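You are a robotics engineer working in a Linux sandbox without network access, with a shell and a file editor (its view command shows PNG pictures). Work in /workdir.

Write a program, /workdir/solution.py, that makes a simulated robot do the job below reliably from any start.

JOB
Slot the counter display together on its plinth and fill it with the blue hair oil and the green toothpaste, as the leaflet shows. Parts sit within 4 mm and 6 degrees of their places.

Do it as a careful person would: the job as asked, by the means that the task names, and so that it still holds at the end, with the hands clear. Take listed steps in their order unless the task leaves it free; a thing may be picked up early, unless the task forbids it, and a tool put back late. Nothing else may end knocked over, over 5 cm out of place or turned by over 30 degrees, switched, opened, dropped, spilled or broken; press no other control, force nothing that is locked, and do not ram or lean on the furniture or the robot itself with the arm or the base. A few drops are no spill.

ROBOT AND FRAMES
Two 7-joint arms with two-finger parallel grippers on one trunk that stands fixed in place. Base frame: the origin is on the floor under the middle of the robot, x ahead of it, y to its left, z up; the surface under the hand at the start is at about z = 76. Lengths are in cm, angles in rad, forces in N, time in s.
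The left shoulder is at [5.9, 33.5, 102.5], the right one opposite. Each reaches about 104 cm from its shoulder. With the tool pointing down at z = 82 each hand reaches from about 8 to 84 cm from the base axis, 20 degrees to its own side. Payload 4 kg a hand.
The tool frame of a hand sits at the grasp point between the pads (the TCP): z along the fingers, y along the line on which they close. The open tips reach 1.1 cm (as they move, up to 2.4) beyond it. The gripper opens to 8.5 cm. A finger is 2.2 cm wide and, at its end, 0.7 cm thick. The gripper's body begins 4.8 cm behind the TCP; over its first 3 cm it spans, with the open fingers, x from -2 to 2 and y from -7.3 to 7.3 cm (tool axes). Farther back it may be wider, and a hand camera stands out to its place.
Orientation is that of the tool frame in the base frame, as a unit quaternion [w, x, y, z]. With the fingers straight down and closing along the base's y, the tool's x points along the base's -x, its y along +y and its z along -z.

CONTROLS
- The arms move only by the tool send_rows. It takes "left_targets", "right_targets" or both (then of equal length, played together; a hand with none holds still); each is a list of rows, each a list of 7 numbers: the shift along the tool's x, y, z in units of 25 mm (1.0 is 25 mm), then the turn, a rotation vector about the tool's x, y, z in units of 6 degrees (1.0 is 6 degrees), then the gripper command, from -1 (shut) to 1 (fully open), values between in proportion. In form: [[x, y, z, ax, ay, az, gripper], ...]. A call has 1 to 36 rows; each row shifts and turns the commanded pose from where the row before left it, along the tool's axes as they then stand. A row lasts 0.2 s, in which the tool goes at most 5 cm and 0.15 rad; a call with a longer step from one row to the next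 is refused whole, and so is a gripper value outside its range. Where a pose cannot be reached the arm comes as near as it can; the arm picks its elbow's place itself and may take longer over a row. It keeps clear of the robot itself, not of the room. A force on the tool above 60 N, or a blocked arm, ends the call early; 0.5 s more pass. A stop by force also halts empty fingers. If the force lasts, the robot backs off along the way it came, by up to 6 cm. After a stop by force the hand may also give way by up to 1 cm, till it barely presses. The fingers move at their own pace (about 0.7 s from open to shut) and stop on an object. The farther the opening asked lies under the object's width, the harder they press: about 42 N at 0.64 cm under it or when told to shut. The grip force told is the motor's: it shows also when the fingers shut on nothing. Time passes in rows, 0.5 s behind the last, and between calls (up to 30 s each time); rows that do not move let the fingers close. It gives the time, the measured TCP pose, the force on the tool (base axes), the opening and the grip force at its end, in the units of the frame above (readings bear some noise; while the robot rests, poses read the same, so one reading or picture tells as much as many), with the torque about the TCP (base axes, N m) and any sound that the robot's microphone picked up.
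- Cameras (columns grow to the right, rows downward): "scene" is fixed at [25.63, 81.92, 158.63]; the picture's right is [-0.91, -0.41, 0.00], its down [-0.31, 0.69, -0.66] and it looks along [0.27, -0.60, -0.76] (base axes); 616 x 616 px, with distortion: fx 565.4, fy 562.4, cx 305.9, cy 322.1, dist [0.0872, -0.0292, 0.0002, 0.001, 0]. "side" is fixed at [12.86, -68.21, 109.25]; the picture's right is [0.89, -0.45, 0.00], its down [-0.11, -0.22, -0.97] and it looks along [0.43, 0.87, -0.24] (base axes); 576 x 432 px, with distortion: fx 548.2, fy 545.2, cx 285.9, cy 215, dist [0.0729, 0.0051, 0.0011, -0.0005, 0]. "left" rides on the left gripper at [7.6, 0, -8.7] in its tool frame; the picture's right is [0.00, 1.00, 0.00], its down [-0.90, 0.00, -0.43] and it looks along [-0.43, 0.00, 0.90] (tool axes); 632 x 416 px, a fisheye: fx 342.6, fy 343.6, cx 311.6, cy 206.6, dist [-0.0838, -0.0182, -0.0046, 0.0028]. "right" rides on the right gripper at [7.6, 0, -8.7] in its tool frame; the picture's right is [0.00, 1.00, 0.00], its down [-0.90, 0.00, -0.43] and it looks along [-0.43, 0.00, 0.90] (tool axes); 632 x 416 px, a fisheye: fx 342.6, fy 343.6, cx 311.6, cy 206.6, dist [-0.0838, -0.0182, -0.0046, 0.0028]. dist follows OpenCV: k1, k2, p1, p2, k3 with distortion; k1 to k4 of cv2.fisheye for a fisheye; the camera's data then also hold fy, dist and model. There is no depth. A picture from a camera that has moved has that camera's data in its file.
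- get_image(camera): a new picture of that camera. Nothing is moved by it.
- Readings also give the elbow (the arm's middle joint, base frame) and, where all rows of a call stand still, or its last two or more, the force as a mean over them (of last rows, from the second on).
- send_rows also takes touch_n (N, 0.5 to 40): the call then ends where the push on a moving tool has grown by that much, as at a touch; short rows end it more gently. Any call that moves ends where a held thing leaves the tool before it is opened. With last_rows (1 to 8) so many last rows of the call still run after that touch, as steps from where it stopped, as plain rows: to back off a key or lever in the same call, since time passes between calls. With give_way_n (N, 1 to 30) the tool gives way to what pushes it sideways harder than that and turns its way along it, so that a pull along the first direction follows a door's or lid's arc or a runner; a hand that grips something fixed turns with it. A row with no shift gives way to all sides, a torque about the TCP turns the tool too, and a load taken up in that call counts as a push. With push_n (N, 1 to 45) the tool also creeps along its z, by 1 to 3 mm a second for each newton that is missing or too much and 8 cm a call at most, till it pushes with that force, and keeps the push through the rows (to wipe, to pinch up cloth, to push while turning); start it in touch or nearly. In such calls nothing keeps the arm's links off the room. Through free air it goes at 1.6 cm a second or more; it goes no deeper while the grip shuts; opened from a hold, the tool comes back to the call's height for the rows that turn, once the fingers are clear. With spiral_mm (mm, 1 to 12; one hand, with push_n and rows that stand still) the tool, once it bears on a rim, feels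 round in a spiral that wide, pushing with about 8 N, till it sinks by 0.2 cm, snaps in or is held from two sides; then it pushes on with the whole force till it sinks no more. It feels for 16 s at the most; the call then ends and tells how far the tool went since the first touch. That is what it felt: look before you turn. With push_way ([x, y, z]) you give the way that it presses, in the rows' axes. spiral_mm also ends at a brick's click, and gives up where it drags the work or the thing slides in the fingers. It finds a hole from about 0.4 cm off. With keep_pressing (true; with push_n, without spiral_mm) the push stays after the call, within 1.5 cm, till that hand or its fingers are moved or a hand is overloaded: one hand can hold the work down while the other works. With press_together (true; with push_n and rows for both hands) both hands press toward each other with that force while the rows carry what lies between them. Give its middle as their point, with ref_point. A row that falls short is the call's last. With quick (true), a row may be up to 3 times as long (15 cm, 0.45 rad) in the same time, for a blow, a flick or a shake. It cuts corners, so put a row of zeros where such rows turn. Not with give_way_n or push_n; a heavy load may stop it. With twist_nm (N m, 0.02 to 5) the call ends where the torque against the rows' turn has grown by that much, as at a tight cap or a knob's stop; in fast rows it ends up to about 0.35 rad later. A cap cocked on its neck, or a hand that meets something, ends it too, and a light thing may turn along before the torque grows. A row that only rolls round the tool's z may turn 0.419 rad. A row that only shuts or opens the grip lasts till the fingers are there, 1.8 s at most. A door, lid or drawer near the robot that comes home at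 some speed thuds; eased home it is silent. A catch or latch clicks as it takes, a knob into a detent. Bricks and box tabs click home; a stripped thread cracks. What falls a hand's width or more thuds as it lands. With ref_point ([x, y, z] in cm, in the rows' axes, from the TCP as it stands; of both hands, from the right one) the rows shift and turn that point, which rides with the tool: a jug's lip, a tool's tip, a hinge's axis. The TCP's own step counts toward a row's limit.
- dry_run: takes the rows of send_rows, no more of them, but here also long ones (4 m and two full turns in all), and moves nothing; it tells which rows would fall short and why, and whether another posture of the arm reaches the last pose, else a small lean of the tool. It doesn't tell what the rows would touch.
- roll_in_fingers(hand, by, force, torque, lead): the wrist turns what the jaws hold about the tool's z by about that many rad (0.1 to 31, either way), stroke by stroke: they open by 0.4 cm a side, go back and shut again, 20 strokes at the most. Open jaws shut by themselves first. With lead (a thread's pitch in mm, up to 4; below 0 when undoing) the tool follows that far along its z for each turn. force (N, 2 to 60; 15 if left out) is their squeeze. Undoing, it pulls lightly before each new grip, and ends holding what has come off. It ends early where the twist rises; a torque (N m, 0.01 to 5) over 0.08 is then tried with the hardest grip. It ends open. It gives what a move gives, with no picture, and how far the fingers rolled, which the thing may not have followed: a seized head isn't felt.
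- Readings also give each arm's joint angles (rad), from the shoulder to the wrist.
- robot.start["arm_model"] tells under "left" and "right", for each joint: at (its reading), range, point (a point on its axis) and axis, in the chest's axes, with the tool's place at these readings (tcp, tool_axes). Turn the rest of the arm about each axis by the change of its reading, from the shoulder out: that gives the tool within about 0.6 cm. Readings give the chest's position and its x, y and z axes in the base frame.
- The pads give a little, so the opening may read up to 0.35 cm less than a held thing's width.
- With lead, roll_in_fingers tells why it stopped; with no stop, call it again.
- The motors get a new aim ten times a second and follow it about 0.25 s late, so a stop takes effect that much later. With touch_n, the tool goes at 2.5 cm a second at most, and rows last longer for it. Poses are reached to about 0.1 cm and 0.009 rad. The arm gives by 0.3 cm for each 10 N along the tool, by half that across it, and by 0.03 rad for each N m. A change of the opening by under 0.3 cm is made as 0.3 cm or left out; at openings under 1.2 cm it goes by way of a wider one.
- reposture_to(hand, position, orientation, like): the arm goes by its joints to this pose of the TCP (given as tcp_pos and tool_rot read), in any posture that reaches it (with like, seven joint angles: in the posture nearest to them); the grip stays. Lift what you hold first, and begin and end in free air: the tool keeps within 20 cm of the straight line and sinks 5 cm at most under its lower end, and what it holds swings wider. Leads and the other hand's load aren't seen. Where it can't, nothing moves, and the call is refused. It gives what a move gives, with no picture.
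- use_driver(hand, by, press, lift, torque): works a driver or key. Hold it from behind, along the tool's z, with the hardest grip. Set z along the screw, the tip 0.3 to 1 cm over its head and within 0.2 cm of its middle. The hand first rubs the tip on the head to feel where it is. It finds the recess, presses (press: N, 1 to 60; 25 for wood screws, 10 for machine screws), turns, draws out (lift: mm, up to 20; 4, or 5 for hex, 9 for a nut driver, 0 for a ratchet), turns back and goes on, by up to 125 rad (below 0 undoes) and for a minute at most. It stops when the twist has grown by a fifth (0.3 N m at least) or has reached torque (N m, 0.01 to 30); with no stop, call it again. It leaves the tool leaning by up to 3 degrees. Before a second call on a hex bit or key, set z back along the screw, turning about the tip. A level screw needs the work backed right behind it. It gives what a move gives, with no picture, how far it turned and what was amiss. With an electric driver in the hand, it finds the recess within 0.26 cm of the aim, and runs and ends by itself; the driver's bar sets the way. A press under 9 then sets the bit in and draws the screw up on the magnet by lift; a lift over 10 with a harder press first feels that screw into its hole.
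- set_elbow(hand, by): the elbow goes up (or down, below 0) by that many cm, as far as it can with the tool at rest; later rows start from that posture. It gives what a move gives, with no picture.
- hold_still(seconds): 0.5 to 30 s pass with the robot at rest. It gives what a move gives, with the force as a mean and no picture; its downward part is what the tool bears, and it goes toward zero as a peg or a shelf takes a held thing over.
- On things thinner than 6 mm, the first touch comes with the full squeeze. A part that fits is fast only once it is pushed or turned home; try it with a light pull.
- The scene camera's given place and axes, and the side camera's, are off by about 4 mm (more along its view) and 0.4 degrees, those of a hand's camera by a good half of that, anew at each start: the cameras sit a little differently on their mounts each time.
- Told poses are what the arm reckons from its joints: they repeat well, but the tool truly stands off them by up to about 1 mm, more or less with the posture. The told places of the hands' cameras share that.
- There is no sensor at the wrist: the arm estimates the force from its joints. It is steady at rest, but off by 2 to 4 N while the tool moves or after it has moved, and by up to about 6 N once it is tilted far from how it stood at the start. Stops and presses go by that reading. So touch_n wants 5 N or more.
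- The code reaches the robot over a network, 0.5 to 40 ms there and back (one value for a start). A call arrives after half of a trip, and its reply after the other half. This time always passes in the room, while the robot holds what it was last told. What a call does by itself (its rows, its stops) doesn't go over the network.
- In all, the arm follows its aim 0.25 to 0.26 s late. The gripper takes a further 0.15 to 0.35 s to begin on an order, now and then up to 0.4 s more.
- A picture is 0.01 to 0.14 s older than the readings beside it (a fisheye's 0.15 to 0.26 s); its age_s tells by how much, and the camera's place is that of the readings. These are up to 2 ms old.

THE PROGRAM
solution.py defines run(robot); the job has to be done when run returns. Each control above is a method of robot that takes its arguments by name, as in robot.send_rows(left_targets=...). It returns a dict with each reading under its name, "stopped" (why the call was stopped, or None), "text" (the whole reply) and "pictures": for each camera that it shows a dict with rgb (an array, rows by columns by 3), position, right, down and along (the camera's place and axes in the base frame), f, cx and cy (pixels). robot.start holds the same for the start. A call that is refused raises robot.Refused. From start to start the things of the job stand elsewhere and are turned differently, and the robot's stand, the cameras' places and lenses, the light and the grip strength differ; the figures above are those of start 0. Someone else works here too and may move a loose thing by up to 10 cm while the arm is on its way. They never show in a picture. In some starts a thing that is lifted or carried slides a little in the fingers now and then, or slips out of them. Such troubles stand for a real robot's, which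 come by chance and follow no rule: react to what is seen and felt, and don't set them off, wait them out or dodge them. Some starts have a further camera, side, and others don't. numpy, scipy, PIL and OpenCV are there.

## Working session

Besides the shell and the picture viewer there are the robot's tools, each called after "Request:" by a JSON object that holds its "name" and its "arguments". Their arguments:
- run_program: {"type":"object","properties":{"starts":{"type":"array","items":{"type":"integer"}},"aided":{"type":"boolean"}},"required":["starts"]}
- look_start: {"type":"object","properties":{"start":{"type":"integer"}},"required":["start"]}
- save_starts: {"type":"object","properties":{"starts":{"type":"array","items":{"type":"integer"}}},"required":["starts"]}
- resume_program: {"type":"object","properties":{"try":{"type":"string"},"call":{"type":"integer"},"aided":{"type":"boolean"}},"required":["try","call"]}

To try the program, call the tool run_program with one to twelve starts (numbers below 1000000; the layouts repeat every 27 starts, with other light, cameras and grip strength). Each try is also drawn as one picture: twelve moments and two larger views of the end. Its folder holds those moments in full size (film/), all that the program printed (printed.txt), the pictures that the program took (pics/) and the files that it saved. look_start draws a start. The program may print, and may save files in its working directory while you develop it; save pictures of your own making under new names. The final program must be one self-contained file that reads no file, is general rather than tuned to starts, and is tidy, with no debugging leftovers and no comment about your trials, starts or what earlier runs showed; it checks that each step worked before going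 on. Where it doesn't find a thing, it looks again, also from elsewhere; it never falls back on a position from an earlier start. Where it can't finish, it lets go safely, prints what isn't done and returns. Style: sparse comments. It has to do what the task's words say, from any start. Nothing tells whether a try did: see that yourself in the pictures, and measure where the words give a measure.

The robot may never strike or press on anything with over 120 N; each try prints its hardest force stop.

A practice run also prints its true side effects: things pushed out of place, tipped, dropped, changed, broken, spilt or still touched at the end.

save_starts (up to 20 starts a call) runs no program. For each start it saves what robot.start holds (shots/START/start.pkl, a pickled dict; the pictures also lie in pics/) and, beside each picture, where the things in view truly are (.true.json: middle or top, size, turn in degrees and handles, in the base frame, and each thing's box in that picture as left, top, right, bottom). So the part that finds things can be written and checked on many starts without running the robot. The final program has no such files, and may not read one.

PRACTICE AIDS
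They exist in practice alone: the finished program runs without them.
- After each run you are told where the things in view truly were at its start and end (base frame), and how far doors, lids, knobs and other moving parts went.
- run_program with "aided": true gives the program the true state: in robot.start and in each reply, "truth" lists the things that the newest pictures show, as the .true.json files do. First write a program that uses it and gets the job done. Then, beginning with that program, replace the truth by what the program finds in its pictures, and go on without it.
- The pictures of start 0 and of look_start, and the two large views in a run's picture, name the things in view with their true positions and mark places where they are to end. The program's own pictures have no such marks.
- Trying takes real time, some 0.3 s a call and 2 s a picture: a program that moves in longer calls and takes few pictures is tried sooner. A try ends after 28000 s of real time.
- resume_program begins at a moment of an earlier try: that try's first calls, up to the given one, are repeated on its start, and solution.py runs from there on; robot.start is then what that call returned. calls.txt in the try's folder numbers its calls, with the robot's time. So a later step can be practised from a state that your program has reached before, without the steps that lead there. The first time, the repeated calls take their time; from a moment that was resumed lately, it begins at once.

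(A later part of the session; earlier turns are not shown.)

```bash
cd /workdir && cat src/g_plan.py
```

```text
# ---------------------------------------------------------------- grasps

# Two faces that the pads can take, depth back from their tips; at the given tilts the part can be set in its place.
Pinch = namedtuple("Pinch", "contact axis width depth play tilts cost", defaults=((), 0))
Move = namedtuple("Move", "cost hand grasp T slot flip", defaults=(None, None))


def pinches(shape):
    if shape is CARTON:
        return [Pinch((0, 0, z), axis, width, 1.5, 1.4, tilts, cost)
                for z, tilts in ((9.6, range(0, 60, 8)), (8.4, (40, 48, 56)), (5.5, ()), (3.4, ()), (1.4, ()))
                for axis, width, cost in ((Y, 1.9, 0), (X, 2.1, 0.7))]
    if shape is BOTTLE:
        return ([Pinch((0, 0, 9.6), axis, 1.5, 1.05, 1.6, range(0, 60, 8)) for axis in (X, Y)]
                + [Pinch((0, 0, z), axis, width, 1.2, 1.4) for z in (1.7, 3.4, 5.2) for axis, width in ((X, 2.68), (Y, 1.88))])
    if shape is PANEL:
        return ([Pinch((0, 0.8, 5.3), X, 0.6, 1.7, 2.0, (24, 32)), Pinch((0, 5.1, 13.5), X, 0.6, 1.8, 2.0, (0, 8, 16), 5)]
                + [Pinch((0, y, z), X, 0.6, 1.2, 2.0) for y, z in ((-4, 2.5), (0, 1.8), (4.2, 2), (4.4, 6), (5.1, 10))]
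                + [Pinch((0, 5.1, z), Y, 1.8, 1.2, 1.6) for z in (9.2, 10.2, 11.4, 12.8, 14.4, 16)]
                + [Pinch((0, y, height / 2), Z, height, 1.2, 1.6) for y, height in ((-0.7, 6.6), (-3.4, 5.95), (-5.7, 4.6))])
    if shape is HEADER:
        return ([Pinch((x, 0, 5.8), Y, 0.4, 1.8, 2.2, range(0, 30, 8), abs(x) / 3) for x in (0, -3, 3, -5, 5)]
                + [Pinch((x, 0, z), Y, 0.4, 1.2, 2.2) for x, z in ((10.7, 4), (12.2, 6.2), (5, 1.7)) for x in (x, -x)]
                + [Pinch((x, 0, 3.75), Z, 7.5, 1.0, 1.0) for x in (0, -3, 3, -6, 6, -8.8, 8.8)])
    out = [Pinch((x, 0, 0.25), Y, 4.4, 1.5, 1.4, range(0, 30, 8) if shape is YELLOW and abs(x) < 4 else (), abs(x) / 2)
           for x in PITCH * np.arange(-2.5, 3, 0.5)]
    out += [Pinch((x, y, 0.25), Z, 0.5, 1.0, 2.0) for x in PITCH * np.arange(-2.5, 3) for y in (-1.2, 1.2)]
    return out + [Pinch((x, y, 0.25), Y, 1.1, 1.5, 1.0, (0, 8, 16) if abs(x) < 4 else (), abs(x) / 2)
                  for x in PITCH * np.arange(-2, 3) for y in (-1.66, 1.66) if shape is RED]


class Grasp:
    """T is the tool in the part's frame. A plate held by its edges can roll about the hinge."""

    def __init__(self, shape, pinch, side, tilt):
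        y, z = side * pinch.axis, X if pinch.axis[2] else -Z
        axes = np.c_[np.cross(y, z), y, z] @ rot(-tilt * DEG * Y)
        self.shape, self.pinch, self.contact, self.width, self.depth = shape, pinch, np.array(pinch.contact), pinch.width, pinch.depth
        if shape in (YELLOW, RED, BOTTLE) and abs(tilt) <= 60:
            self.depth = min(self.depth, (self.depth - 1.1 * abs(np.sin(tilt * DEG))) / np.cos(tilt * DEG))
        self.T = pose(self.contact - axes[:, 2] * (tip(self.width) - self.depth), axes)
        self.open, self.loose = self.width + pinch.play, self.width + 0.6
        self.shut = max(self.width - (0.25 if shape is CARTON else 0.7), 0)
        self.hinge = np.cross(y, np.eye(3)[np.argmin(shape.hi - shape.lo)]) * (shape not in GOODS)
        self.seats = tilt in pinch.tilts and (shape is not PANEL or side < 0)
        self.cost = pinch.cost + (tilt / 25) ** 2 * (3 if shape in SHELVES else 1)

    def at(self, T, opening=None):
        grasp = copy.copy(self)
        grasp.T, grasp.open = T, opening or self.open
        return grasp

    def twists(self, width, rolled):
        """How the part may be turned about its length: a bottle if it has rolled, a carton if the pads stand too far apart."""
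        if self.shape is CARTON:
            return wrap(4 * heading(self.T[:3, 1])) / 4 + np.array([-1, 0, 1]) * max(width - self.width, 0) / 1.5
        return np.arange(-30, 31, 5) * DEG if self.shape is BOTTLE and rolled else []

    @cached_property
    def possible(self):
        surface = apply(inv(self.T), np.vstack([self.shape.points[::2], self.shape.hull]))
        return self.depth > 0 and all(Boxes(finger_boxes(width) + BODY_BOXES).gap(surface, 1) > 0.03 for width in (self.loose, self.open))

    def leaves_room(self, other):
        if not -0.65 < self.T[:3, 2] @ other.T[:3, 2] < 0.45 or np.linalg.norm(self.contact - other.contact) < 3 or not other.possible:
            return False
        hand = Boxes(moved(inv(other.T) @ self.T, finger_boxes(self.width) + finger_boxes(self.open) + BODY_BOXES))
        return hand.gap(BODY_POINTS, 3) > 2.5 and all(hand.gap(hand_points(other.open) - back * Z, 1) > 0.9 for back in (0, 3))


GRASPS = {shape: [Grasp(shape, pinch, side, tilt) for pinch in pinches(shape) for side in (1, -1)
                  for tilt in {*pinch.tilts, *range(-165, 181, 15)}] for shape in DEPTH}


def other_hand(hand):
    return HANDS[hand == "left"]


def upward(T):
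    """The steepest way up between the pads."""
    return unit(Z - T[2, 1] * T[:3, 1])


def reaching(cost, grasp, T, lift, *where):
    for hand in HANDS:
        worst = max(0, *(strain(hand, shifted(T, up * Z)) for up in (0, lift)))
        if worst < 1:
            yield Move(cost + 2 * worst ** 2 + ramp(abs(wind(hand, T) - 165 * DEG), 150 * DEG, 180 * DEG), hand, grasp, T, *where)


def picks(table, thing, grasps, shift=0, rolls=(0,)):
    """Ways to take a part where it lies, easiest first. The fingertips just graze what a plate lies on.
    With rolls, in degrees, the hand leans aside and the part turns to the pads as they close."""
    obstacles, out = table.obstacles(thing), []
    for grasp, roll in itertools.product(grasps, rolls):
        turn, wider = pose(rotation=rot(roll * DEG * Z)), abs(roll) / 30
        place = shifted(thing.T, shift) @ turn
        T, less = place @ grasp.T, 0
        if T[2, 2] > -0.55 or not grasp.possible:
            continue
        tips = np.array([(x, y * (width / 2 + thick), tip(width)) for x in (-1.1, 1.1) for y in (-1, 1)
                         for width, thick in ((grasp.width, 0.3), (grasp.loose + wider, 0.7))[:1 + bool(roll)]])
        for _ in range(2):
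            less += max(0.03 + wider / 10 - obstacles.gap(apply(T, tips - less * Z), 1), 0) / -T[2, 2]
        T = T @ pose(-less * Z)
        if less > grasp.depth or obstacles.gap(apply(T, hand_points(grasp.width)), 1) < -0.03:
            continue
        body_gap = obstacles.gap(apply(T, BODY_POINTS), 3)
        for opening, tight in ((grasp.open + wider, 0), (grasp.loose + wider, 2)):
            gaps = [obstacles.gap(apply(T, hand_points(opening)) + up * upward(T), 1) for up in (0, 0.8, 2.5, 4)]
            if min(gaps) > 0.03 and body_gap > 0.8:
                cost = ramp(min(gaps[1:]), 0.8, 0) + 0.7 * ramp(body_gap, 2.5, 0.8) + 0.3 * less + (1 + T[2, 2]) + tight + 2 * wider
                lever = np.linalg.norm((apply(thing.T, grasp.contact) - thing.middle)[:2])
                T = T @ pose(min(less, 0.15) * grasp.hinge.any() * Z)
                out += reaching(cost + lever / 15, grasp.at(inv(place) @ T, opening), T, 6.5, None, turn)
                break
    return sorted(out, key=lambda move: move.cost)


def leaning_picks(table, thing, shift=0):
    return picks(table, thing, GRASPS[thing.shape], shift, (-20, -10, 10, 20) if thing.shape in GOODS else ())


def puts(table, thing, slot, grasps, slack=0.0):
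    """Ways to set a part into a slot, easiest first."""
    obstacles, out = table.obstacles(thing), []
    for grasp, flip in itertools.product([grasp for grasp in grasps if grasp.seats and grasp.possible], flips(thing.shape)):
        T = table.seat(thing.shape, slot) @ flip @ grasp.T
        gap, body_gap = (obstacles.gap(apply(T, points), 3) + slack for points in (hand_points(grasp.loose), BODY_POINTS))
        if gap > 0.02 and body_gap > 0.8:
            out += reaching(grasp.cost + 1.5 * ramp(gap, 0.8, 0) + 0.7 * ramp(body_gap, 2.5, 0.8), grasp, T, DEPTH[thing.shape] + 4, slot, flip)
    return sorted(out, key=lambda move: move.cost)


def takers(hand, grasp, goals):
    """Grasps for the other hand beside this one: first those that can set the part, then those that can pass it back."""
    ready = dict.fromkeys(goal.grasp for goal in goals if goal.hand != hand)
    yield from ((0, taker) for taker in ready if grasp.leaves_room(taker))
    wanted = list(dict.fromkeys(goal.grasp for goal in goals if goal.hand == hand))[:8]
    for taker in sorted(GRASPS[grasp.shape], key=lambda g: abs(g.T[:3, 2] @ grasp.T[:3, 2]) + np.linalg.norm(g.contact - g.shape.middle) / 10):
        if any(taker.leaves_room(goal) for goal in wanted) and grasp.leaves_room(taker):
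            yield 1, taker


def meetings(table, hand, giver, taker):
    """Poses of a part in the air at which both hands have it, each leaning in from its own side."""
    left, right = (grasp.T[:3, 2] for grasp in ((giver, taker) if hand == "left" else (taker, giver)))
    down, across = unit(left + right), unit(right - left)
    frame = pose((giver.contact + taker.contact) / 2, np.c_[np.cross(across, down), across, down])
    ahead = np.clip(table.area[0, 0] + 10, 46, 54)
    for z, tilt, yaw, x in itertools.product((94, 100, 107, 114), (15, 40, -10), (0, -25, 25), (ahead, ahead - 8)):
        yield pose((x, 0, z), aimed(yaw * DEG, tilt * DEG)) @ inv(frame)


def way_out(table, thing):
    """The shift that frees a part from what it stands in or lies under, so that it can go straight up."""
    hull = apply(thing.T, thing.shape.hull)
    ways = sorted((way for way in (*thing.T[:3, :3].T, *-thing.T[:3, :3].T) if way[2] > -0.1), key=lambda way: -way[2])
    obstacles = table.obstacles(thing)
    least = min(obstacles.gap(hull), 0) - 0.2
    if thing.shape in GOODS and abs(thing.T[2, 2]) > 0.75:
        return 5.5 * ways[0]
    if least < -0.7:
        return 3 * ways[0]
    for length, way in itertools.product((0, 2, 4, 6, 9, 12), ways):
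        steps = [s * way for s in np.arange(0, length, 0.5)] + [length * way + s * Z for s in np.arange(0, 9, 0.25)]
        if all(obstacles.gap(hull + step, 1) > least for step in steps):
            return (length + 0.5) * way + 0.2 * Z if length else 0 * Z
    return 0 * Z


def drags(table, thing):
    """Ways to draw a part, with shut fingertips on its top, to where they can get round it; each with its shift."""
    hull, obstacles, fingers = apply(thing.T, thing.shape.hull), table.obstacles(thing), hand_points(0)
    least, middle, along = min(obstacles.gap(hull), 0) - 0.25, hull.mean(0), thing.T[:3, :3] @ thing.shape.axis
    bounds = np.vstack([table.area, middle[:2]]) - middle[:2]
    shifts, touches = [0 * Z], []
    for length, angle in itertools.product((2, 4, 8, 12, 17), range(0, 360, 20)):
        way = rot((heading(along) + angle * DEG) * Z)[:2, 0]
        shift = np.r_[np.clip(length * way, bounds.min(0), bounds.max(0)), 0]
        if np.linalg.norm(shifts - shift, axis=1).min() > 1 and all(obstacles.gap(hull + s * shift, 1) > least for s in np.linspace(0, 1, 16)):
            shifts.append(shift)
    for aside, yaw, tilt in itertools.product((0, -3.5, 3.5), range(0, 360, 30), range(-30, 46, 15)):
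        top = hull[np.linalg.norm(hull - middle - aside * along - Z, axis=1).argmin()]
        R = aimed(yaw * DEG, tilt * DEG)
        edge = np.array([-1.1 * np.sign(R[2, 0].round(3)), 0, tip(0)])
        touches += reaching(abs(aside) / 3 + abs(abs(tilt) - 15) / 20, None, pose(top, R) @ pose(-edge), 4)
    touches.sort(key=lambda move: move.cost)
    for ways in (partial(picks, grasps=GRASPS[thing.shape]), leaning_picks):
        ease = np.array([min(sum(np.exp(-move.cost / 2) for move in ways(table, thing, shift=shift)), 6) for shift in shifts])
        worth = (ease - ease[0]) / (12 + np.linalg.norm(shifts, axis=1))
        for shift in (shifts[k] for k in np.argsort(-worth) if worth[k] > 0):
            clear = (move for move in touches if strain(move.hand, shifted(move.T, shift)) < 1 and all(
                obstacles.gap(apply(move.T, fingers) + step, 1) > 0.25 for step in (3 * Z, *np.linspace(0 * Z, shift, 9))))
            yield from ((move, shift) for move in itertools.islice(clear, 2))
```

```bash
cd /workdir && sed -n 1,330p src/h_job.py
```

```text
# ---------------------------------------------------------------- getting about and looking

Hold = namedtuple("Hold", "hand thing grasp")
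PARKED = {"left": pose((43, 55, 111), aimed(0.95)), "right": pose((45, -51, 111), aimed(-0.85))}


def view_pose(target, yaw, tilt, distance):
    R = aimed(yaw * DEG, tilt * DEG)
    return pose(target - R @ (LENS + distance * np.array([-0.28, 0, 0.96])), R)


class Worker:
    def __init__(self, robot):
        self.robot, self.arms, self.table, self.hold = robot, Arms(robot), Table(), None
        self.fixed = [name for name in robot.start["pictures"] if name not in HANDS]
        self.mounts = {name: Unknown(np.eye(4), np.repeat([0.25, 0.005], 3)) for name in HANDS}
        self.mounts.update({name: Unknown(np.eye(4), [0.5, 0.5, 1, 0.009, 0.009, 0.009]) for name in self.fixed})

    def carry(self):
        if self.hold:
            hand, thing, grasp = self.hold
            thing.T = self.arms.tool(hand) @ inv(grasp.T)
            if not self.arms.holds(hand):
                self.hold = None
                self.arms.jaw[hand] = grasp.open
                self.arms.line(hand, shifted(self.arms.aim[hand], 6 * Z), 1.0)
                raise Trouble(f"the {thing.name} slipped out of the fingers", thing)

    def route(self, hand, goal):
        """A way to the goal that keeps the hand and its load clear of everything, and that the arm can follow."""
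        arms, without = self.arms, []
        start = arms.aim[hand]
        points = np.vstack([hand_points(width) for width in {round(arms.width(hand), 1), round(max(arms.width(hand), arms.jaw[hand]), 1)}])
        if self.hold and self.hold.hand == hand:
            points, without = np.vstack([points, apply(inv(self.hold.grasp.T), self.hold.thing.shape.hull)]), [self.hold.thing]
        obstacles = self.table.obstacles(*without, also=arm_boxes(arms.now, other_hand(hand)))
        ends = [(T[:3, 3], obstacles.gap(apply(T, points))) for T in (start, goal)]
        if ends[1][1] < 0 or strain(hand, goal) > 1.12:
            return None

        def clear(T, least=-np.inf):
            wanted = min(2.5, *(gap - 0.3 + 0.15 * max(np.linalg.norm(T[:2, 3] - p[:2]) - 0.5, 0) for p, gap in ends))
            return obstacles.gap(apply(eased(hand, T), points), 2.6) >= max(wanted, least)

        turn = turn_between(hand, start, arms.wound(hand), goal)
        top = max(start[2, 3], goal[2, 3])
        for turn in (turn, turn - np.copysign(2 * np.pi, turn)):
            refused = 0
            for z in (0, *(top + np.array([0, 3, 6, 9, 13, 17, 22, 28]))):
                a, b = (shifted(T, max(z - T[2, 3], 0) * Z) for T in (start, goal))
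                if (refused < 2 and all(clear(T, 0.8) for T in [a, *glide(a, b, turn, 1.5)])
                        and all(map(clear, glide(start, a, step=1.5) + glide(b, goal, step=1.5)))):
                    marks = [eased(hand, T) for T in glide(start, a, step=2) + glide(a, b, turn) + glide(b, goal, step=2)]
                    poses = [T for A, B in zip([start, *marks], [*marks, goal]) for T in glide(A, B, step=3.1, angle=0.135)]
                    if arms.reaches(hand, poses):
                        return poses
                    refused += 1
        return None

    def travel(self, hand, goal):
        poses = self.route(hand, goal)
        stopped = self.arms.follow(hand, poses) if poses else "no clear way"
        note("travel", hand, goal[:3, 3], stopped) if stopped else None
        self.carry()
        if poses and (self.arms.now["stopped"] or self.arms.presses(hand)):
            self.arms.line(hand, shifted(self.arms.tool(hand), 5 * Z), 1.0)
            raise Trouble(f"something is in the way of the {hand} hand", self.table.plinth)
        return not stopped

    def park(self, hand):
        arms, goal = self.arms, PARKED[hand]
        there = apart(arms.tool(hand), goal)[0] < 2 or self.travel(hand, goal)
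        if arms.twisted(hand) and (there or self.travel(hand, eased(hand, shifted(arms.aim[hand], (118 - arms.aim[hand][2, 3]) * Z)))):
            arms.untwist(hand, goal)
            self.carry()

    def views(self, *cameras):
        self.arms.rest()
        self.carry()
        return [View(name, self.robot.get_image(camera=name)["pictures"][name], self.mounts[name], self.arms.now) for name in cameras]

    def open_wide(self, hand, goal):
        """Goes there with the fingers out of the camera's way, if there is room for that."""
        if self.arms.twisted(hand):
            self.park(hand)
        for self.arms.jaw[hand] in (8.5, self.arms.jaw[hand], 2.5):
            if self.travel(hand, goal):
                return True
        self.arms.jaw[hand] = self.arms.width(hand)
        return False

    def view_from(self, hand, T):
        return self.views(hand) if self.open_wide(hand, T) else []

    def viewpoints(self, hands, target, tilts, distances):
        obstacles = self.table.obstacles()
        for hand, yaw, tilt, distance in itertools.product(hands, range(-180, 180, 15), tilts, distances):
            T = view_pose(target, yaw, tilt, distance)
            if strain(hand, T) < 0.7 and elbow_ahead(hand, T) > 0.05 and T[0, 3] > 24 and obstacles.gap(apply(T, hand_points(8.5)), 3.1) > 3:
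                yield hand, T, apply(T, LENS)

    def view_from_best(self, options):
        for _, hand, T in sorted(options, key=lambda option: -option[0])[:30:2]:
            self.park(other_hand(hand))
            if self.open_wide(hand, T):
                return self.views(hand)
        return []

    def look_at(self, target, views):
        """One more view of the target, from where little hides it and it has not been seen yet."""
        sights = [unit(target - view.T[:3, 3]) for view in views if view.close_to(target)]
        obstacles, marks, options = self.table.obstacles(), target + lattice([box(-4, 4, -4, 4, 0, 2)], 2), []
        for hand, T, eye in self.viewpoints(HANDS, target, (-12, 5, 20), (31,)):
            fresh = min([0.7] + [np.linalg.norm(unit(target - eye) - sight) for sight in sights])
            effort = abs(wind(hand, T) - self.arms.wound(hand)) + apart(self.arms.aim[hand], T)[0] / 25
            options.append((fresh * (1.2 - obstacles.hide(eye, marks).mean()) - 0.03 * effort, hand, T))
        return self.view_from_best(options)

    def surround(self, target, views, count):
        for _ in range(count - sum(view.close_to(target) for view in views)):
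            views += self.look_at(target, views)

    def watch(self, way=0 * Z, side=None):
        """Sets the free hand's camera to see the held part from its side, after it has gone that way; gives the cameras to use."""
        worker, thing, _ = self.hold
        boxes, middle = arm_boxes(self.arms.now, worker), thing.middle + way
        arm, others = Boxes(boxes + moved(pose(way), boxes)), self.table.obstacles(thing)
        marks, options = apply(thing.T, thing.shape.hull) + way, []
        for hand, T, eye in self.viewpoints([other_hand(worker)], middle, (20, 35), (28, 36, 46)):
            shown = 1 - (arm.hide(eye, marks) | others.hide(eye, marks)).mean()
            sight = unit(middle - eye)
            across = min(abs(sight @ self.arms.tool(worker)[:3, 1]), 0.65) if side is None else abs(sight @ side)
            if arm.gap(apply(T, hand_points(8.5)), 8) > 7:
                options.append((shown * across * 50 / (np.linalg.norm(middle - eye) + 20), hand, T))
        for worth, hand, T in sorted(options, key=lambda option: -option[0])[:8]:
            if self.travel(hand, T):
                note("watch", worth)
                return [hand] + self.fixed * int(worth < 0.25)
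        return self.fixed

    def survey(self):
        table, start = self.table, self.robot.start
        views, missing = [View(name, picture, self.mounts[name], start) for name, picture in start["pictures"].items()], table.kits
        for x, y, yaw, tilt in ((33, 0, 0, 0.2), (50, 8, 0.5, 0), (42, -8, 1.2, 0)):
            views += self.view_from("right", pose((x + 8, -16 - y, 110), aimed(-yaw, tilt)))
            views += self.view_from("left", pose((x, 38 + y, 110), aimed(yaw + 0.1, tilt)))
            missing = [kit for kit in missing if not table.find_kit(kit, views)]
            if not missing:
                break
        else:
            raise Trouble("could not find the " + " or the ".join(kit.name for kit in missing))
        table.find_clutter(views)
        if table.plinth.T[:3, 1] @ [1, 0.5, 0] < 0:
            table.kits[0].put(table.plinth.T @ HALF_TURN)
        for hand, kit, side in (("right", table.kits[1], -1), ("left", table.kits[0], 1)):
            for yaw, tilt, distance in ((0, 15, 27), (90, -5, 33), (180, -20, 25), (270, 0, 30)):
                views += self.view_from(hand, view_pose(kit.stand.T[:3, 3] + 2 * Z, side * yaw, tilt, distance))
            self.park(hand)
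        table.calibrate(views, self.mounts.values())
        table.find_clutter(views)

    def orient(self, carton, before, views):
        """Tells which way round a carton lies: as before if it has hardly turned, or else by its print."""
        carton.T = min(lookalikes(carton.T), key=lambda T: apart(before, T)[1])
        if apart(before, carton.T)[1] < 25 * DEG and carton.T[2, 2] > 0.9:
            return
        obstacles = self.table.obstacles(carton)
        for face in sorted(lookalikes(carton.T)[:4], key=lambda T: T[2, 1]):
            if self.table.read_print(carton, views):
                break
            marks = apply(face, [(0, -1.2, z) for z in (2, 4, 7, 9)])
            options = [(facing(face, eye) * (not obstacles.hide(eye, marks).any()), hand, T)
                       for hand, T, eye in self.viewpoints(HANDS, carton.middle, (-12, 5, 20, 35), (22, 28))]
            views += self.view_from_best([option for option in options if option[0] > 0.02])
        if not self.table.read_print(carton, views):
            self.table.unread.add(carton)
        self.table.trial(carton, carton.T, views)

    def still_in_kit(self, thing, views):
        table, kit = self.table, self.table.homes[thing][0]
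        if thing not in kit.members:
            return False
        self.surround(thing.middle, views, 3)
        if not table.confirm(kit.things, views, NUDGED, cameras=sags(views)):
            if not (table.find_kit(kit, views) and table.confirm(kit.things, views, NUDGED, cameras=sags(views))):
                return False
        if not table.confirm([thing], views, SEATED):
            return False
        table.enter(thing)
        return True

    def locate(self, thing, views):
        """Looks for a part from side after side, first close to where it was."""
        if self.still_in_kit(thing, views):
            return
        table, before, near = self.table, thing.T, thing.middle
        target = np.r_[near[:2], TABLE + 3]
        elsewhere = sorted((np.array([x, y, TABLE + 6]) for x in (42, 62) for y in (-25, 0, 25, 50)), key=lambda p: np.linalg.norm(p - near))
        thing.T, looks = None, 0
        table.enter(thing)
        while elsewhere and looks < 6:
            views += self.look_at(target, views)
            self.surround(target, views, 2)
            scan = Scan(views, table.scene + table.clutter)
            target = scan.spot(thing.shape.colour, near)
            note("spot", target)
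            if target is None:
                target = elsewhere.pop(0)
                continue
            looks += 1
            if looks > 1 and table.find_loose(thing, scan, target) > 0.76 - 0.04 * looks:
                if thing.shape is CARTON:
                    self.orient(thing, before, views)
                thing.T = rested(thing.shape, thing.T)
                return table.enter(thing)
            thing.T = None
        thing.T = before
        raise Trouble(f"could not find the {thing.name}", thing)

    def review(self, views):
        """Checks the display and each part in it."""
        table = self.table
        self.surround(table.plinth.middle + 4 * Z, views, 3)
        if not (table.confirm(table.display, views, NUDGED, cameras=sags(views)) or table.find_display(views)):
            raise Trouble("could not find the display", table.plinth)
        for thing in list(table.placed)[::-1]:
            loaded = any(thing in table.bearers(other.shape) for other in table.placed)
            if not (loaded or table.confirm([thing], views, SEATED) and table.sits(thing, table.placed[thing])):
                self.locate(thing, views)


# ---------------------------------------------------------------- the job

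# a part's spread between the pads, along the tool's axes and about its x and y
FIRM, SLID = (0.06, 0.07, 0.05, 0.012, 0.015), (0.4, 0.08, 0.4, 0.015, 0.08)


def feelers(shape):
    """For each attempt, the shifts along and across the display and the twists with which a part feels its way in."""
    def around(*steps):
        return [0 * X] + [sign * step for step in steps for sign in (1, -1)]

    if shape is CARTON:           # it swings in the light grip at each touch, and has to be measured again
        return [[aside] for aside in [0 * X] + around(0.16 * X, 0.16 * Y)]
    if shape in SHELVES:
        return 4 * [around(0.1 * X, 0.2 * X, 0.3 * X)]
    return 2 * [around(0.16 * X, 0.16 * Y), around(*[7 * DEG * Z] * (shape is BOTTLE), 0.2 * (X + Y), 0.2 * (X - Y))]


class Job(Worker):
    passes, tried, rolled = 0, (), False

    def plans(self, thing):
        """Ways to take a part, each with a way to set it; then those after which the other hand has to take over,
        or the part has to be set down where there is more room."""
        table, grasps = self.table, GRASPS[thing.shape]
        slots, direct = table.free_slots(thing.shape), picks(table, thing, [grasp for grasp in grasps if grasp.seats])
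        for slot in slots:
            goals = puts(table, thing, slot, dict.fromkeys(pick.grasp for pick in direct))
            yield [(pick.cost + put.cost + 0.15 * abs(wind(pick.hand, pick.T) - wind(pick.hand, put.T)), pick, put)
                   for pick in direct for put in goals if pick[1:3] == put[1:3]]
        goals = puts(table, thing, slots[0], grasps)
        for ways in (partial(picks, grasps=grasps), leaning_picks):
            yield [(pick.cost + 2 * next(takers(pick.hand, pick.grasp, goals), [4])[0], pick, None) for pick in ways(table, thing)[:50]]

    def choose(self, things, vary):
        """The next part and how to take it. A pinch that has come to nothing twice is left out while there are others."""
        table = self.table
        side = 1 if things[0].shape is PANEL else -1
        for thing in sorted(things, key=lambda thing: (0, -thing.middle[2]) if table.loose(thing) else (1, side * thing.T[1, 3])):
            for plans in self.plans(thing):
                plans = [plan for plan in plans if sum(plan[1].grasp.pinch is pinch for pinch in self.tried) < 2]
                for _, pick, put in sorted(plans, key=lambda plan: plan[0] + vary * table.rng.random())[:8]:
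                    hand, above = pick.hand, shifted(pick.T, 5.5 * upward(pick.T))
                    self.park(other_hand(hand))
                    onward = [pick.T, above]
                    if put:
                        over = shifted(put.T, (DEPTH[thing.shape] + 3) * Z)
                        onward += glide(above, over, turn_between(hand, above, wind(hand, above), over), 8, 0.4) + [put.T]
                    self.arms.jaw[hand] = pick.grasp.open
                    there = self.route(hand, above)
                    note("plan", thing.name, hand, put and put.slot, _, pick.grasp.contact, pick.grasp.T[:3, 2], wind(hand, pick.T) / DEG, bool(there))
                    if there and self.arms.reaches(hand, there[::-6][::-1] + onward):
                        self.tried += (pick.grasp.pinch,)
                        return thing, pick
        if self.tried:
            self.tried = ()
            return self.choose(things, vary)
        self.drag(things[0])
        raise Trouble(f"no arm can bring the {things[0].name} to its place", things[0])

    def drag(self, thing):
        arms = self.arms
        for (_, hand, _, T, *_), shift in drags(self.table, thing):
            self.park(other_hand(hand))
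            arms.grip(hand, 0)
            if self.travel(hand, shifted(T, 3 * Z)):
                arms.line(hand, shifted(T, -0.5 * Z), 0.3, touch_n=6)
                start = arms.aim[hand]
                arms.follow(hand, [start] * 7 + glide(start, shifted(start, shift), step=0.6), push_n=8, push_way=(-T[2, :3]).tolist())
                note("dragged", hand, shift, arms.force(hand), arms.now["stopped"])
                arms.line(hand, shifted(arms.tool(hand), 5 * Z), 1.0)
                thing.T = shifted(thing.T, shift)
                return

    def take(self, hand, thing, grasp, way, roll=0.0):
        """Closes a hand on a part, coming from that way; gives the grasp as it turned out."""
        arms, T = self.arms, thing.T @ grasp.T
        arms.grip(hand, grasp.open)
        stopped = (arms.line(hand, shifted(T, 4 * way)) or arms.line(hand, T, 0.5, touch_n=10)
                   or arms.trim(hand, T, np.zeros((1, 3)), 0.08))
        note("before grip", stopped, offset(T, arms.tool(hand)), thing=thing)
        if not stopped or apart(arms.tool(hand), T)[0] < 0.35:
            arms.grip(hand, grasp.shut)
            arms.rest()
            note("gripped", arms.width(hand), arms.now[hand + "_grasp_force"], arms.force(hand), thing=thing)
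            if arms.holds(hand) and -0.37 < arms.width(hand) - grasp.width < 0.3 + abs(roll):
                return grasp.at(grasp.T @ nudge(offset(T, arms.tool(hand)) * [1, 0, 1, 0, 1, 0]))
            arms.grip(hand, grasp.open)
        arms.line(hand, shifted(T, 5.5 * way), 1.0)
        raise Trouble(f"the fingers did not get hold of the {thing.name}", None if self.hold else thing)

    def fetch(self, things, vary):
        table, arms = self.table, self.arms
        thing, (_, hand, grasp, T, _, turn) = self.choose(things, vary)
        if not self.open_wide(hand, shifted(T, 5.5 * upward(T))):
            raise Trouble(f"the {hand} hand did not get to the {thing.name}", thing)
        views, kit = self.views(hand), table.homes[thing][0]
```

```bash
cd /workdir && sed -n 331,700p src/h_job.py; sed -n 200,290p runs/038_start319/calls.txt | tr '\n' ';'; diff -r src /tmp/src_v9 && echo src-same
```

```text
        at_home = thing in kit.members
        if not (table.confirm(kit.things if at_home else [thing], views, [0.3, 0.3, 0.05, 0.002, 0.002, 0.015 if at_home else 0.05], pose(thing.middle))
                and table.confirm([thing], views, SEATED, pose(thing.middle))):
            raise Trouble(f"the {thing.name} is not where it was", thing)
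        out = 0 * Z if at_home else way_out(table, thing)
        note("way out", out, rotvec(turn)[2] / DEG) if not at_home else None
        thing.T, self.rolled = thing.T @ turn, not at_home
        self.hold = Hold(hand, thing, self.take(hand, thing, grasp, upward(T), rotvec(turn)[2]))
        kit.members.pop(thing, None)
        start, free = arms.aim[hand], shifted(arms.aim[hand], out)
        stopped = arms.follow(hand, glide(start, free, step=0.7) + glide(free, shifted(free, max(6.5 - out[2], 3) * Z), step=0.7), touch_n=20)
        self.carry()
        if stopped and arms.tool(hand)[2, 3] < start[2, 3] + 3.2:
            arms.line(hand, start, 0.7)
            self.release()
            raise Trouble(f"could not lift the {thing.name}", thing)
        self.check_lift()

    def check_lift(self):
        """Sees how the part has come up. If it seems to have slid far, the free hand takes a closer look."""
        hand, thing, _ = hold = self.hold
        hull = apply(thing.T, thing.shape.hull)
        views = self.views(hand, *self.fixed)
        firm = self.measure_load(views) and np.abs(apply(thing.T, thing.shape.hull) - hull).max() < 1
        self.hold = hold
        self.carry()
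        note("lifted", firm)
        if not firm:
            self.find_load(views + self.views(*set(self.watch()) - set(self.fixed)))
            self.park(other_hand(hand))

    def release(self):
        (hand, _, grasp), self.hold = self.hold, None
        self.arms.grip(hand, grasp.loose)
        self.arms.line(hand, shifted(self.arms.aim[hand], 5.5 * upward(self.arms.aim[hand])), 0.8)

    def measure_load(self, views):
        """Finds the part in the fingers, where it may have slid; false if it is not seen there."""
        hand, thing, grasp = self.hold
        tool, before, hinge = self.arms.tool(hand), thing.T, grasp.hinge @ grasp.T[:3, :3]
        pads = tool @ pose((0, 0, tip(grasp.width) - 1.2), rot(np.arctan2(hinge[0], hinge[2]) * Y))

        def fit(spread, favour, x=0, z=0, angle=0, twist=0, along=0):
            slid = pads @ nudge(np.array([x, 0, z, 0, angle, 0]))
            thing.T = slid @ inv(pads) @ before @ pose(along * X, rot(twist * Z))
            load = self.table.fit([thing], views, np.r_[spread, 1.5 * spread[4] if hinge.any() else 0.012], slid)
            backing = (load.backing[::2].mean() + load.backing[::2].min()) / 2
            if not favour:        # among so many poses, one will always fit fairly well by chance
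                backing = backing * ramp(load.shown, 0, 60) - 0.1 * ramp(backing, 0.8, 0.6) * ramp(load.shown, 200, 60)
            return backing - 0.3 * self.table.overlap(thing) + favour, thing.T

        fits = [fit(FIRM, 0.13), fit(SLID, 0.1)]
        if max(worth for worth, _ in fits) < 0.86:
            fits += [fit(SLID, 0, *start) for start in itertools.product((-0.8, 0.8), (-1.2, 0, 1.2, 2.4), np.arange(-36, 37, 12) * DEG)]
            fits += [fit(SLID, 0.05, twist=twist) for twist in grasp.twists(self.arms.width(hand), self.rolled)]
            fits += [fit(SLID, 0, along=along) for along in range(-8, 9) if thing.shape in SHELVES]
        if max(worth for worth, _ in fits) < 0.55:
            fits += [fit(SLID, 0, *start) for start in itertools.product((-3, -1.5, 0, 1.5, 3), (0, 1.5, 3, 4.5), np.arange(-75, 76, 15) * DEG)]
        best, thing.T = max(fits, key=lambda fit: fit[0])
        note("load", offset(pads, thing.T @ inv(before) @ pads), [w for w, _ in fits[:2]], [max(w for w, _ in fits[2:])] if fits[2:] else "", thing=thing, views=views)
        if best > 0.45:
            self.hold = Hold(hand, thing, grasp.at(inv(thing.T) @ tool))
        self.carry()
        return best > 0.45

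    def find_load(self, views):
        if not self.measure_load(views):
            raise Trouble(f"lost sight of the {self.hold.thing.name} in the fingers", self.hold.thing)

    def read_load(self):
        """Tips a held carton's front or back toward the free hand's camera, to tell which way up it is."""
        hand, carton, grasp = self.hold
        self.table.unread.remove(carton)
        for lean in (0.6, 0.25, 0.9):
            self.park(other_hand(hand))
            any(self.travel(hand, pose((50, 5 * SIDE[hand], z), rot(-lean * SIDE[hand] * X)) @ flip @ pose(-CARTON.middle) @ grasp.T)
                for z in (98, 106) for flip in flips(CARTON))
            views = self.views(hand, *self.watch(side=carton.T[:3, 1]))
            self.find_load(views)
            legible = self.table.read_print(carton, views)
            T = inv(carton.T) @ self.arms.tool(hand)
            self.hold = Hold(hand, carton, min(GRASPS[CARTON], key=lambda like: np.dot(apart(like.T, T), (1, 3)) - like.seats).at(T))
            if legible:
                break
        self.park(other_hand(hand))

    def inspect(self, cameras):
        """Measures the display and the held part, as the working hand sees them."""
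        table, (hand, thing, _) = self.table, self.hold
        views = self.views(hand, *cameras)
        for sag in sags(views[1:]):
            sag.spread = sag.spread * 2
        if not table.confirm(table.display, views, NUDGED, cameras=sags(views[1:])):
            if not table.find_display(views + self.views(*set(self.fixed) - set(cameras))):
                raise Trouble("the display is not where it was", table.plinth)
        self.find_load(views)
        bearers = table.bearers(thing.shape)
        bodies = [Body([b], [0.06, 0.06, 0.02, 0.002, 0.01 if b.shape is PANEL else 0.002, 0.006]) for b in bearers]
        if bodies:
            settle(bodies, views, table.scene)
            note("bearers", [(offset(b.expected, b.T), b.support) for b in bodies])
        if thing.shape in GOODS and bodies[0].support < 0.75 and table.risen(bearers[0], views):
            raise Trouble(f"the {bearers[0].name} has come off its tabs", bearers[0])

    def lower(self, top, bottom):
        """Takes the held part from over its seat down till it touches; gives its height there."""
        arms, (hand, thing, grasp) = self.arms, self.hold
        foot = apply(inv(grasp.T), [thing.shape.lo, thing.shape.hi * [1, 1, 0]])
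        arms.line(hand, top, 0.5)
        arms.trim(hand, top, foot)
        self.carry()
        near = shifted(bottom, 0.35 * Z)
        way = near[:3, 3] - top[:3, 3]
        start, drop = arms.aim[hand], -way[2]
        steps = [d for d in np.r_[np.arange(0.12, 1, 0.12), np.arange(1.1, drop, 0.3)] if d < drop] + [drop]
        if not arms.follow(hand, [shifted(start, way * d / drop) for d in steps], touch_n=7):
            if drop > 3:
                arms.trim(hand, near, foot)
            if not arms.presses(hand):
                arms.line(hand, shifted(arms.aim[hand], -2 * Z), 0.1, touch_n=6)
        self.carry()
        return arms.tool(hand)[2, 3] - bottom[2, 3]

    def insert(self, slot, flip):
        table, arms = self.table, self.arms
        hand, thing, _ = self.hold
        shape, depth = thing.shape, DEPTH[thing.shape]

        def tool_at(height, x=0, y=0, twist=0):
            return table.seat(shape, slot) @ pose((x, y, height), rot(twist * Z)) @ flip @ self.hold.grasp.T

        def feel_in(asides):
            height, play = depth, np.r_[table.play(shape, slot), 0]
            for aside in asides:
                height = self.lower(tool_at(height + 0.4, *aside), tool_at(0, *(0.6 * aside + play)))
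                note("down", aside, height, arms.force(hand), thing=thing)
                if height < max(0.4, (depth - 1) / 2):
                    if shape in GOODS:      # the touch tells their height better than the pictures do
                        self.hold = Hold(hand, thing, self.hold.grasp.at(shifted(self.hold.grasp.T, height * Z)))
                    self.rolled = False
                    self.inspect(cameras)
                    note("seated?", offset(table.seat(shape, slot) @ flip, thing.T))
                    return table.sits(thing, slot, 1.15)
            return False

        forward = -{YELLOW: 1.8, RED: 1.0}.get(shape, 0)
        obstacles, planned = table.obstacles(thing), tool_at(0)
        hull = apply(table.seat(shape, slot), shape.hull + forward * Y)
        heights = sorted(depth + np.array([3, 4.5, 6.5, 8.5]), key=lambda h: -obstacles.gap(hull + h * Z, 1.95))
        if not any(self.travel(hand, tool_at(height, y=forward)) for height in heights):
            raise Trouble(f"the {hand} hand did not get to the display", thing)
        cameras = self.watch(tool_at(depth + 0.7)[:3, 3] - arms.aim[hand][:3, 3])
        for asides in feelers(shape):
            self.inspect(cameras)
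            distance, angle = apart(planned, tool_at(0))
            if distance > 1.2 or angle > 5 * DEG:
                return
            level = tool_at(depth + 0.7)
            over = shifted(level, max(arms.aim[hand][2, 3] - level[2, 3] - 1.5, 0) * Z)
            touched = arms.follow(hand, glide(arms.aim[hand], over, step=0.5) + glide(over, level, step=0.5), touch_n=10)
            self.carry()
            note("entry", touched, thing=thing)
            if not touched:
                self.inspect(cameras)
                if feel_in(asides):
                    return self.leave(slot, cameras)
            arms.line(hand, shifted(arms.aim[hand], max(level[2, 3] - arms.aim[hand][2, 3] + 1, 1.5) * Z), 0.5)
        raise Trouble(f"the {thing.name} does not go in", thing)

    def leave(self, slot, cameras):
        table = self.table
        hand, thing, _ = self.hold
        self.release()
        thing.T = pose((*thing.T[:2, 3], table.seat(thing.shape, slot)[2, 3]), rot(heading(thing.T[:3, 0]) * Z))
        table.placed[thing] = slot
        if not (table.confirm([thing], self.views(hand, *cameras), [0.07, 0.07, 0.02, 0.003, 0.005, 0.008]) and table.sits(thing, slot)):
            raise Trouble(f"the {thing.name} did not stay in its place", thing)
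        self.tried = ()
        note("PLACED", thing.name, slot, thing=thing)

    def hand_over(self, goals):
        table, arms = self.table, self.arms
        giver, thing, grasp = self.hold
        hand, obstacles = other_hand(giver), table.obstacles(thing)
        for _, taker in itertools.islice(takers(giver, grasp, goals), 8):
            options = []
            for T in meetings(table, giver, grasp, taker):
                poses = {giver: T @ grasp.T, hand: T @ taker.T @ pose(-6 * Z)}
                points = np.vstack([apply(T, thing.shape.hull), *(apply(P, hand_points(8.5)) for P in poses.values())])
                if all(P[2, 2] < -0.3 and strain(h, P) < 0.7 for h, P in poses.items()) and obstacles.gap(points) > 3:
                    options.append((len(options) / 10 + sum(3 * ramp(abs(wind(h, P) - 165 * DEG), 150 * DEG, 180 * DEG) for h, P in poses.items()), poses))
            for _, poses in sorted(options, key=lambda option: option[0])[:3]:
                self.park(hand)
                note("meet", hand, taker.contact, taker.T[:3, 2], taker.seats, poses[giver][:3, 3], poses[giver][:3, 2], poses[hand][:3, 2])
                if not (self.travel(giver, poses[giver]) and self.open_wide(hand, poses[hand])):
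                    continue
                views = self.views(hand, giver, *self.fixed)
                self.find_load(views)
                table.confirm([thing], views, np.repeat([0.1, 0.01], 3), pose(thing.middle), sags(views[1:]))
                T = thing.T @ taker.T
                distance, angle = apart(poses[hand] @ pose(6 * Z), T)
                if distance > 1.5 or angle > 8 * DEG or distance > 0.5 and not self.hold.grasp.leaves_room(taker):
                    return self.park(hand)
                if arms.reaches(hand, glide(arms.aim[hand], T)):
                    self.hold = Hold(hand, thing, self.take(hand, thing, taker, -T[:3, 2]))
                    arms.grip(giver, grasp.open)
                    arms.line(giver, arms.aim[giver] @ pose(-7 * Z), 1.0)
                    return self.park(giver)
        raise Trouble(f"the hands cannot pass the {thing.name} on", thing)

    def deliver(self):
        """Sets the held part into the display, or passes it to the other hand if this grasp cannot."""
        table, arms = self.table, self.arms
        hand, thing, grasp = self.hold
        slots = table.free_slots(thing.shape)
        for slot in slots:
            for put in sorted(puts(table, thing, slot, [grasp], 0.2), key=lambda put: put.cost + 0.15 * abs(wind(hand, put.T) - arms.wound(hand))):
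                over = shifted(put.T, (DEPTH[thing.shape] + 3) * Z)
                way = glide(arms.aim[hand], over, turn_between(hand, arms.aim[hand], arms.wound(hand), over))
                if put.hand == hand and arms.reaches(hand, way + [put.T]):
                    return self.read_load() if thing in table.unread else self.insert(slot, put.flip)
        self.hand_over(puts(table, thing, slots[0], GRASPS[thing.shape]))

    def set_down(self):
        """Puts a held plate back into its stand if it can, and anything else on the freest spot of the table."""
        table, arms = self.table, self.arms
        margin = 0 if self.measure_load(self.views(self.hold.hand, *self.watch())) else 9
        hand, thing, grasp = self.hold
        shape, (kit, place) = thing.shape, table.homes[thing]
        flat = levelled(shape, pose(rotation=rot(-lean_and_yaw(arms.aim[hand])[0]) @ thing.T[:3, :3]) @ pose(-shape.middle))
        hull, obstacles = apply(flat, shape.hull), table.obstacles(thing)
        spots = table.rng.dirichlet([0.5] * len(table.kits), 200) @ [k.stand.T[:3, 3] for k in table.kits] - hull[:, 2].min() * Z
        goals = [kit.stand.T @ place @ flip for flip in flips(shape) if grasp.seats and shape not in GOODS and not margin]
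        goals += [shifted(flat, spot) for spot in sorted(spots, key=lambda spot: -obstacles.gap(hull + spot + 3 * Z))[:30:3]]
        self.park(other_hand(hand))
        arms.line(hand, shifted(arms.aim[hand], margin * Z))
        any(self.travel(hand, shifted(goal @ grasp.T, (5 + margin) * Z)) for goal in goals)
        height = apply(thing.T, shape.hull)[:, 2].min() - TABLE
        arms.line(hand, shifted(arms.aim[hand], -(height + 0.3) * Z), 0.25, touch_n=6)
        self.carry()
        self.release()

    def recover(self, thing):
        table = self.table
        if self.hold:
            self.set_down()
        for hand in HANDS:
            self.park(hand)
        views = self.views(*self.fixed)
        for part in table.parts:
            if part is thing or table.loose(part):
                self.locate(part, views)
        self.review(views)

    def step(self, vary):
        for hand in filter(self.arms.twisted, HANDS):
            self.park(hand)
        if not self.hold:
            self.passes = 0
            return self.fetch(self.table.next_step(), vary)
        self.passes += 1
        if self.passes > 7:
            raise Trouble(f"could not bring the {self.hold.thing.name} to its place", self.hold.thing)
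        self.deliver()

    def work(self):
        table, doubt, last, spent = self.table, None, None, np.zeros(len(self.table.parts) + 1)
        self.survey()
        while spent.max() < 36:
            spent[len(table.placed)] += 1
            try:
                if doubt:
                    self.recover(doubt)
                    doubt = None
                elif table.next_step():
                    self.step(0.1 * max(spent[len(table.placed)] - 8, 0))
                else:
                    self.recover(table.plinth)
                    if not table.next_step():
                        return
            except (Trouble, ValueError, self.robot.Refused) as trouble:
                note("TROUBLE", trouble)
                print(f"Setback: {trouble}.")
                spent[len(table.placed)] += 2
                doubt = getattr(trouble, "thing", None) or doubt or (table.plinth if str(trouble) == last else None)
                last = str(trouble)
        raise Trouble("too many setbacks")

    def finish(self):
        steps = [self.set_down] * bool(self.hold) + [partial(self.park, hand) for hand in HANDS]
        for step in steps:
            try:
                step()
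            except (Trouble, ValueError, self.robot.Refused) as trouble:
                print(f"While clearing the hands: {trouble}.")


def run(robot):
    job = Job(robot)
    try:
        job.work()
    except Exception as trouble:
        note("STOP", trouble)
        missing = [thing.name for thing in job.table.parts if thing not in job.table.placed]
        print(f"Stopped: {trouble}. Not in place: {', '.join(missing) or 'nothing'}.")
    job.finish()
200 279.5 s get_image;201 279.6 s dry_run;202 283.4 s send_rows;203 284.5 s hold_still;204 284.5 s get_image;205 284.6 s dry_run;206 290.7 s send_rows;207 291.8 s hold_still;208 291.9 s get_image;209 293.7 s dry_run;210 296.4 s send_rows;211 297.5 s hold_still;212 297.5 s get_image;213 317.2 s dry_run;214 322.7 s send_rows;215 323.8 s hold_still;216 323.8 s get_image;217 345.7 s dry_run;218 348.2 s send_rows;219 349.4 s hold_still;220 349.4 s get_image;221 375.3 s dry_run;222 378.8 s send_rows;223 379.9 s hold_still;224 380.0 s get_image;225 408.8 s dry_run;226 413.5 s send_rows;227 414.6 s hold_still;228 414.6 s get_image;229 444.6 s dry_run;230 448.0 s send_rows;231 449.1 s hold_still;232 449.1 s get_image;233 449.2 s get_image;234 449.3 s dry_run;235 453.0 s send_rows;236 454.1 s hold_still;237 454.1 s get_image;238 454.2 s dry_run;239 460.4 s send_rows;240 461.5 s hold_still;241 461.5 s get_image;242 463.5 s dry_run;243 466.6 s send_rows;244 467.7 s hold_still;245 467.7 s get_image;246 488.6 s dry_run;247 493.7 s send_rows;248 494.8 s hold_still;249 494.8 s get_image;250 519.7 s dry_run;251 527.2 s send_rows;252 528.4 s hold_still;253 528.4 s get_image;254 554.0 s dry_run;255 557.1 s send_rows;256 558.2 s hold_still;257 558.2 s get_image;258 588.3 s dry_run;259 591.6 s send_rows;260 592.7 s hold_still;261 592.7 s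 get_image;262 622.7 s dry_run;263 625.5 s send_rows;264 626.6 s hold_still;265 626.6 s get_image;266 626.6 s get_image;267 626.8 s dry_run;268 630.5 s send_rows;269 631.6 s hold_still;270 631.6 s get_image;271 631.7 s dry_run;272 637.9 s send_rows;273 639.0 s hold_still;274 639.0 s get_image;275 640.8 s dry_run;276 643.9 s send_rows;277 645.0 s hold_still;278 645.0 s get_image;279 663.8 s dry_run;280 668.9 s send_rows;281 670.0 s hold_still;282 670.0 s get_image;283 693.3 s dry_run;284 700.8 s send_rows;285 701.9 s hold_still;286 701.9 s get_image;287 725.7 s dry_run;288 729.6 s send_rows;289 730.8 s hold_still;290 730.8 s get_image;src-same
```

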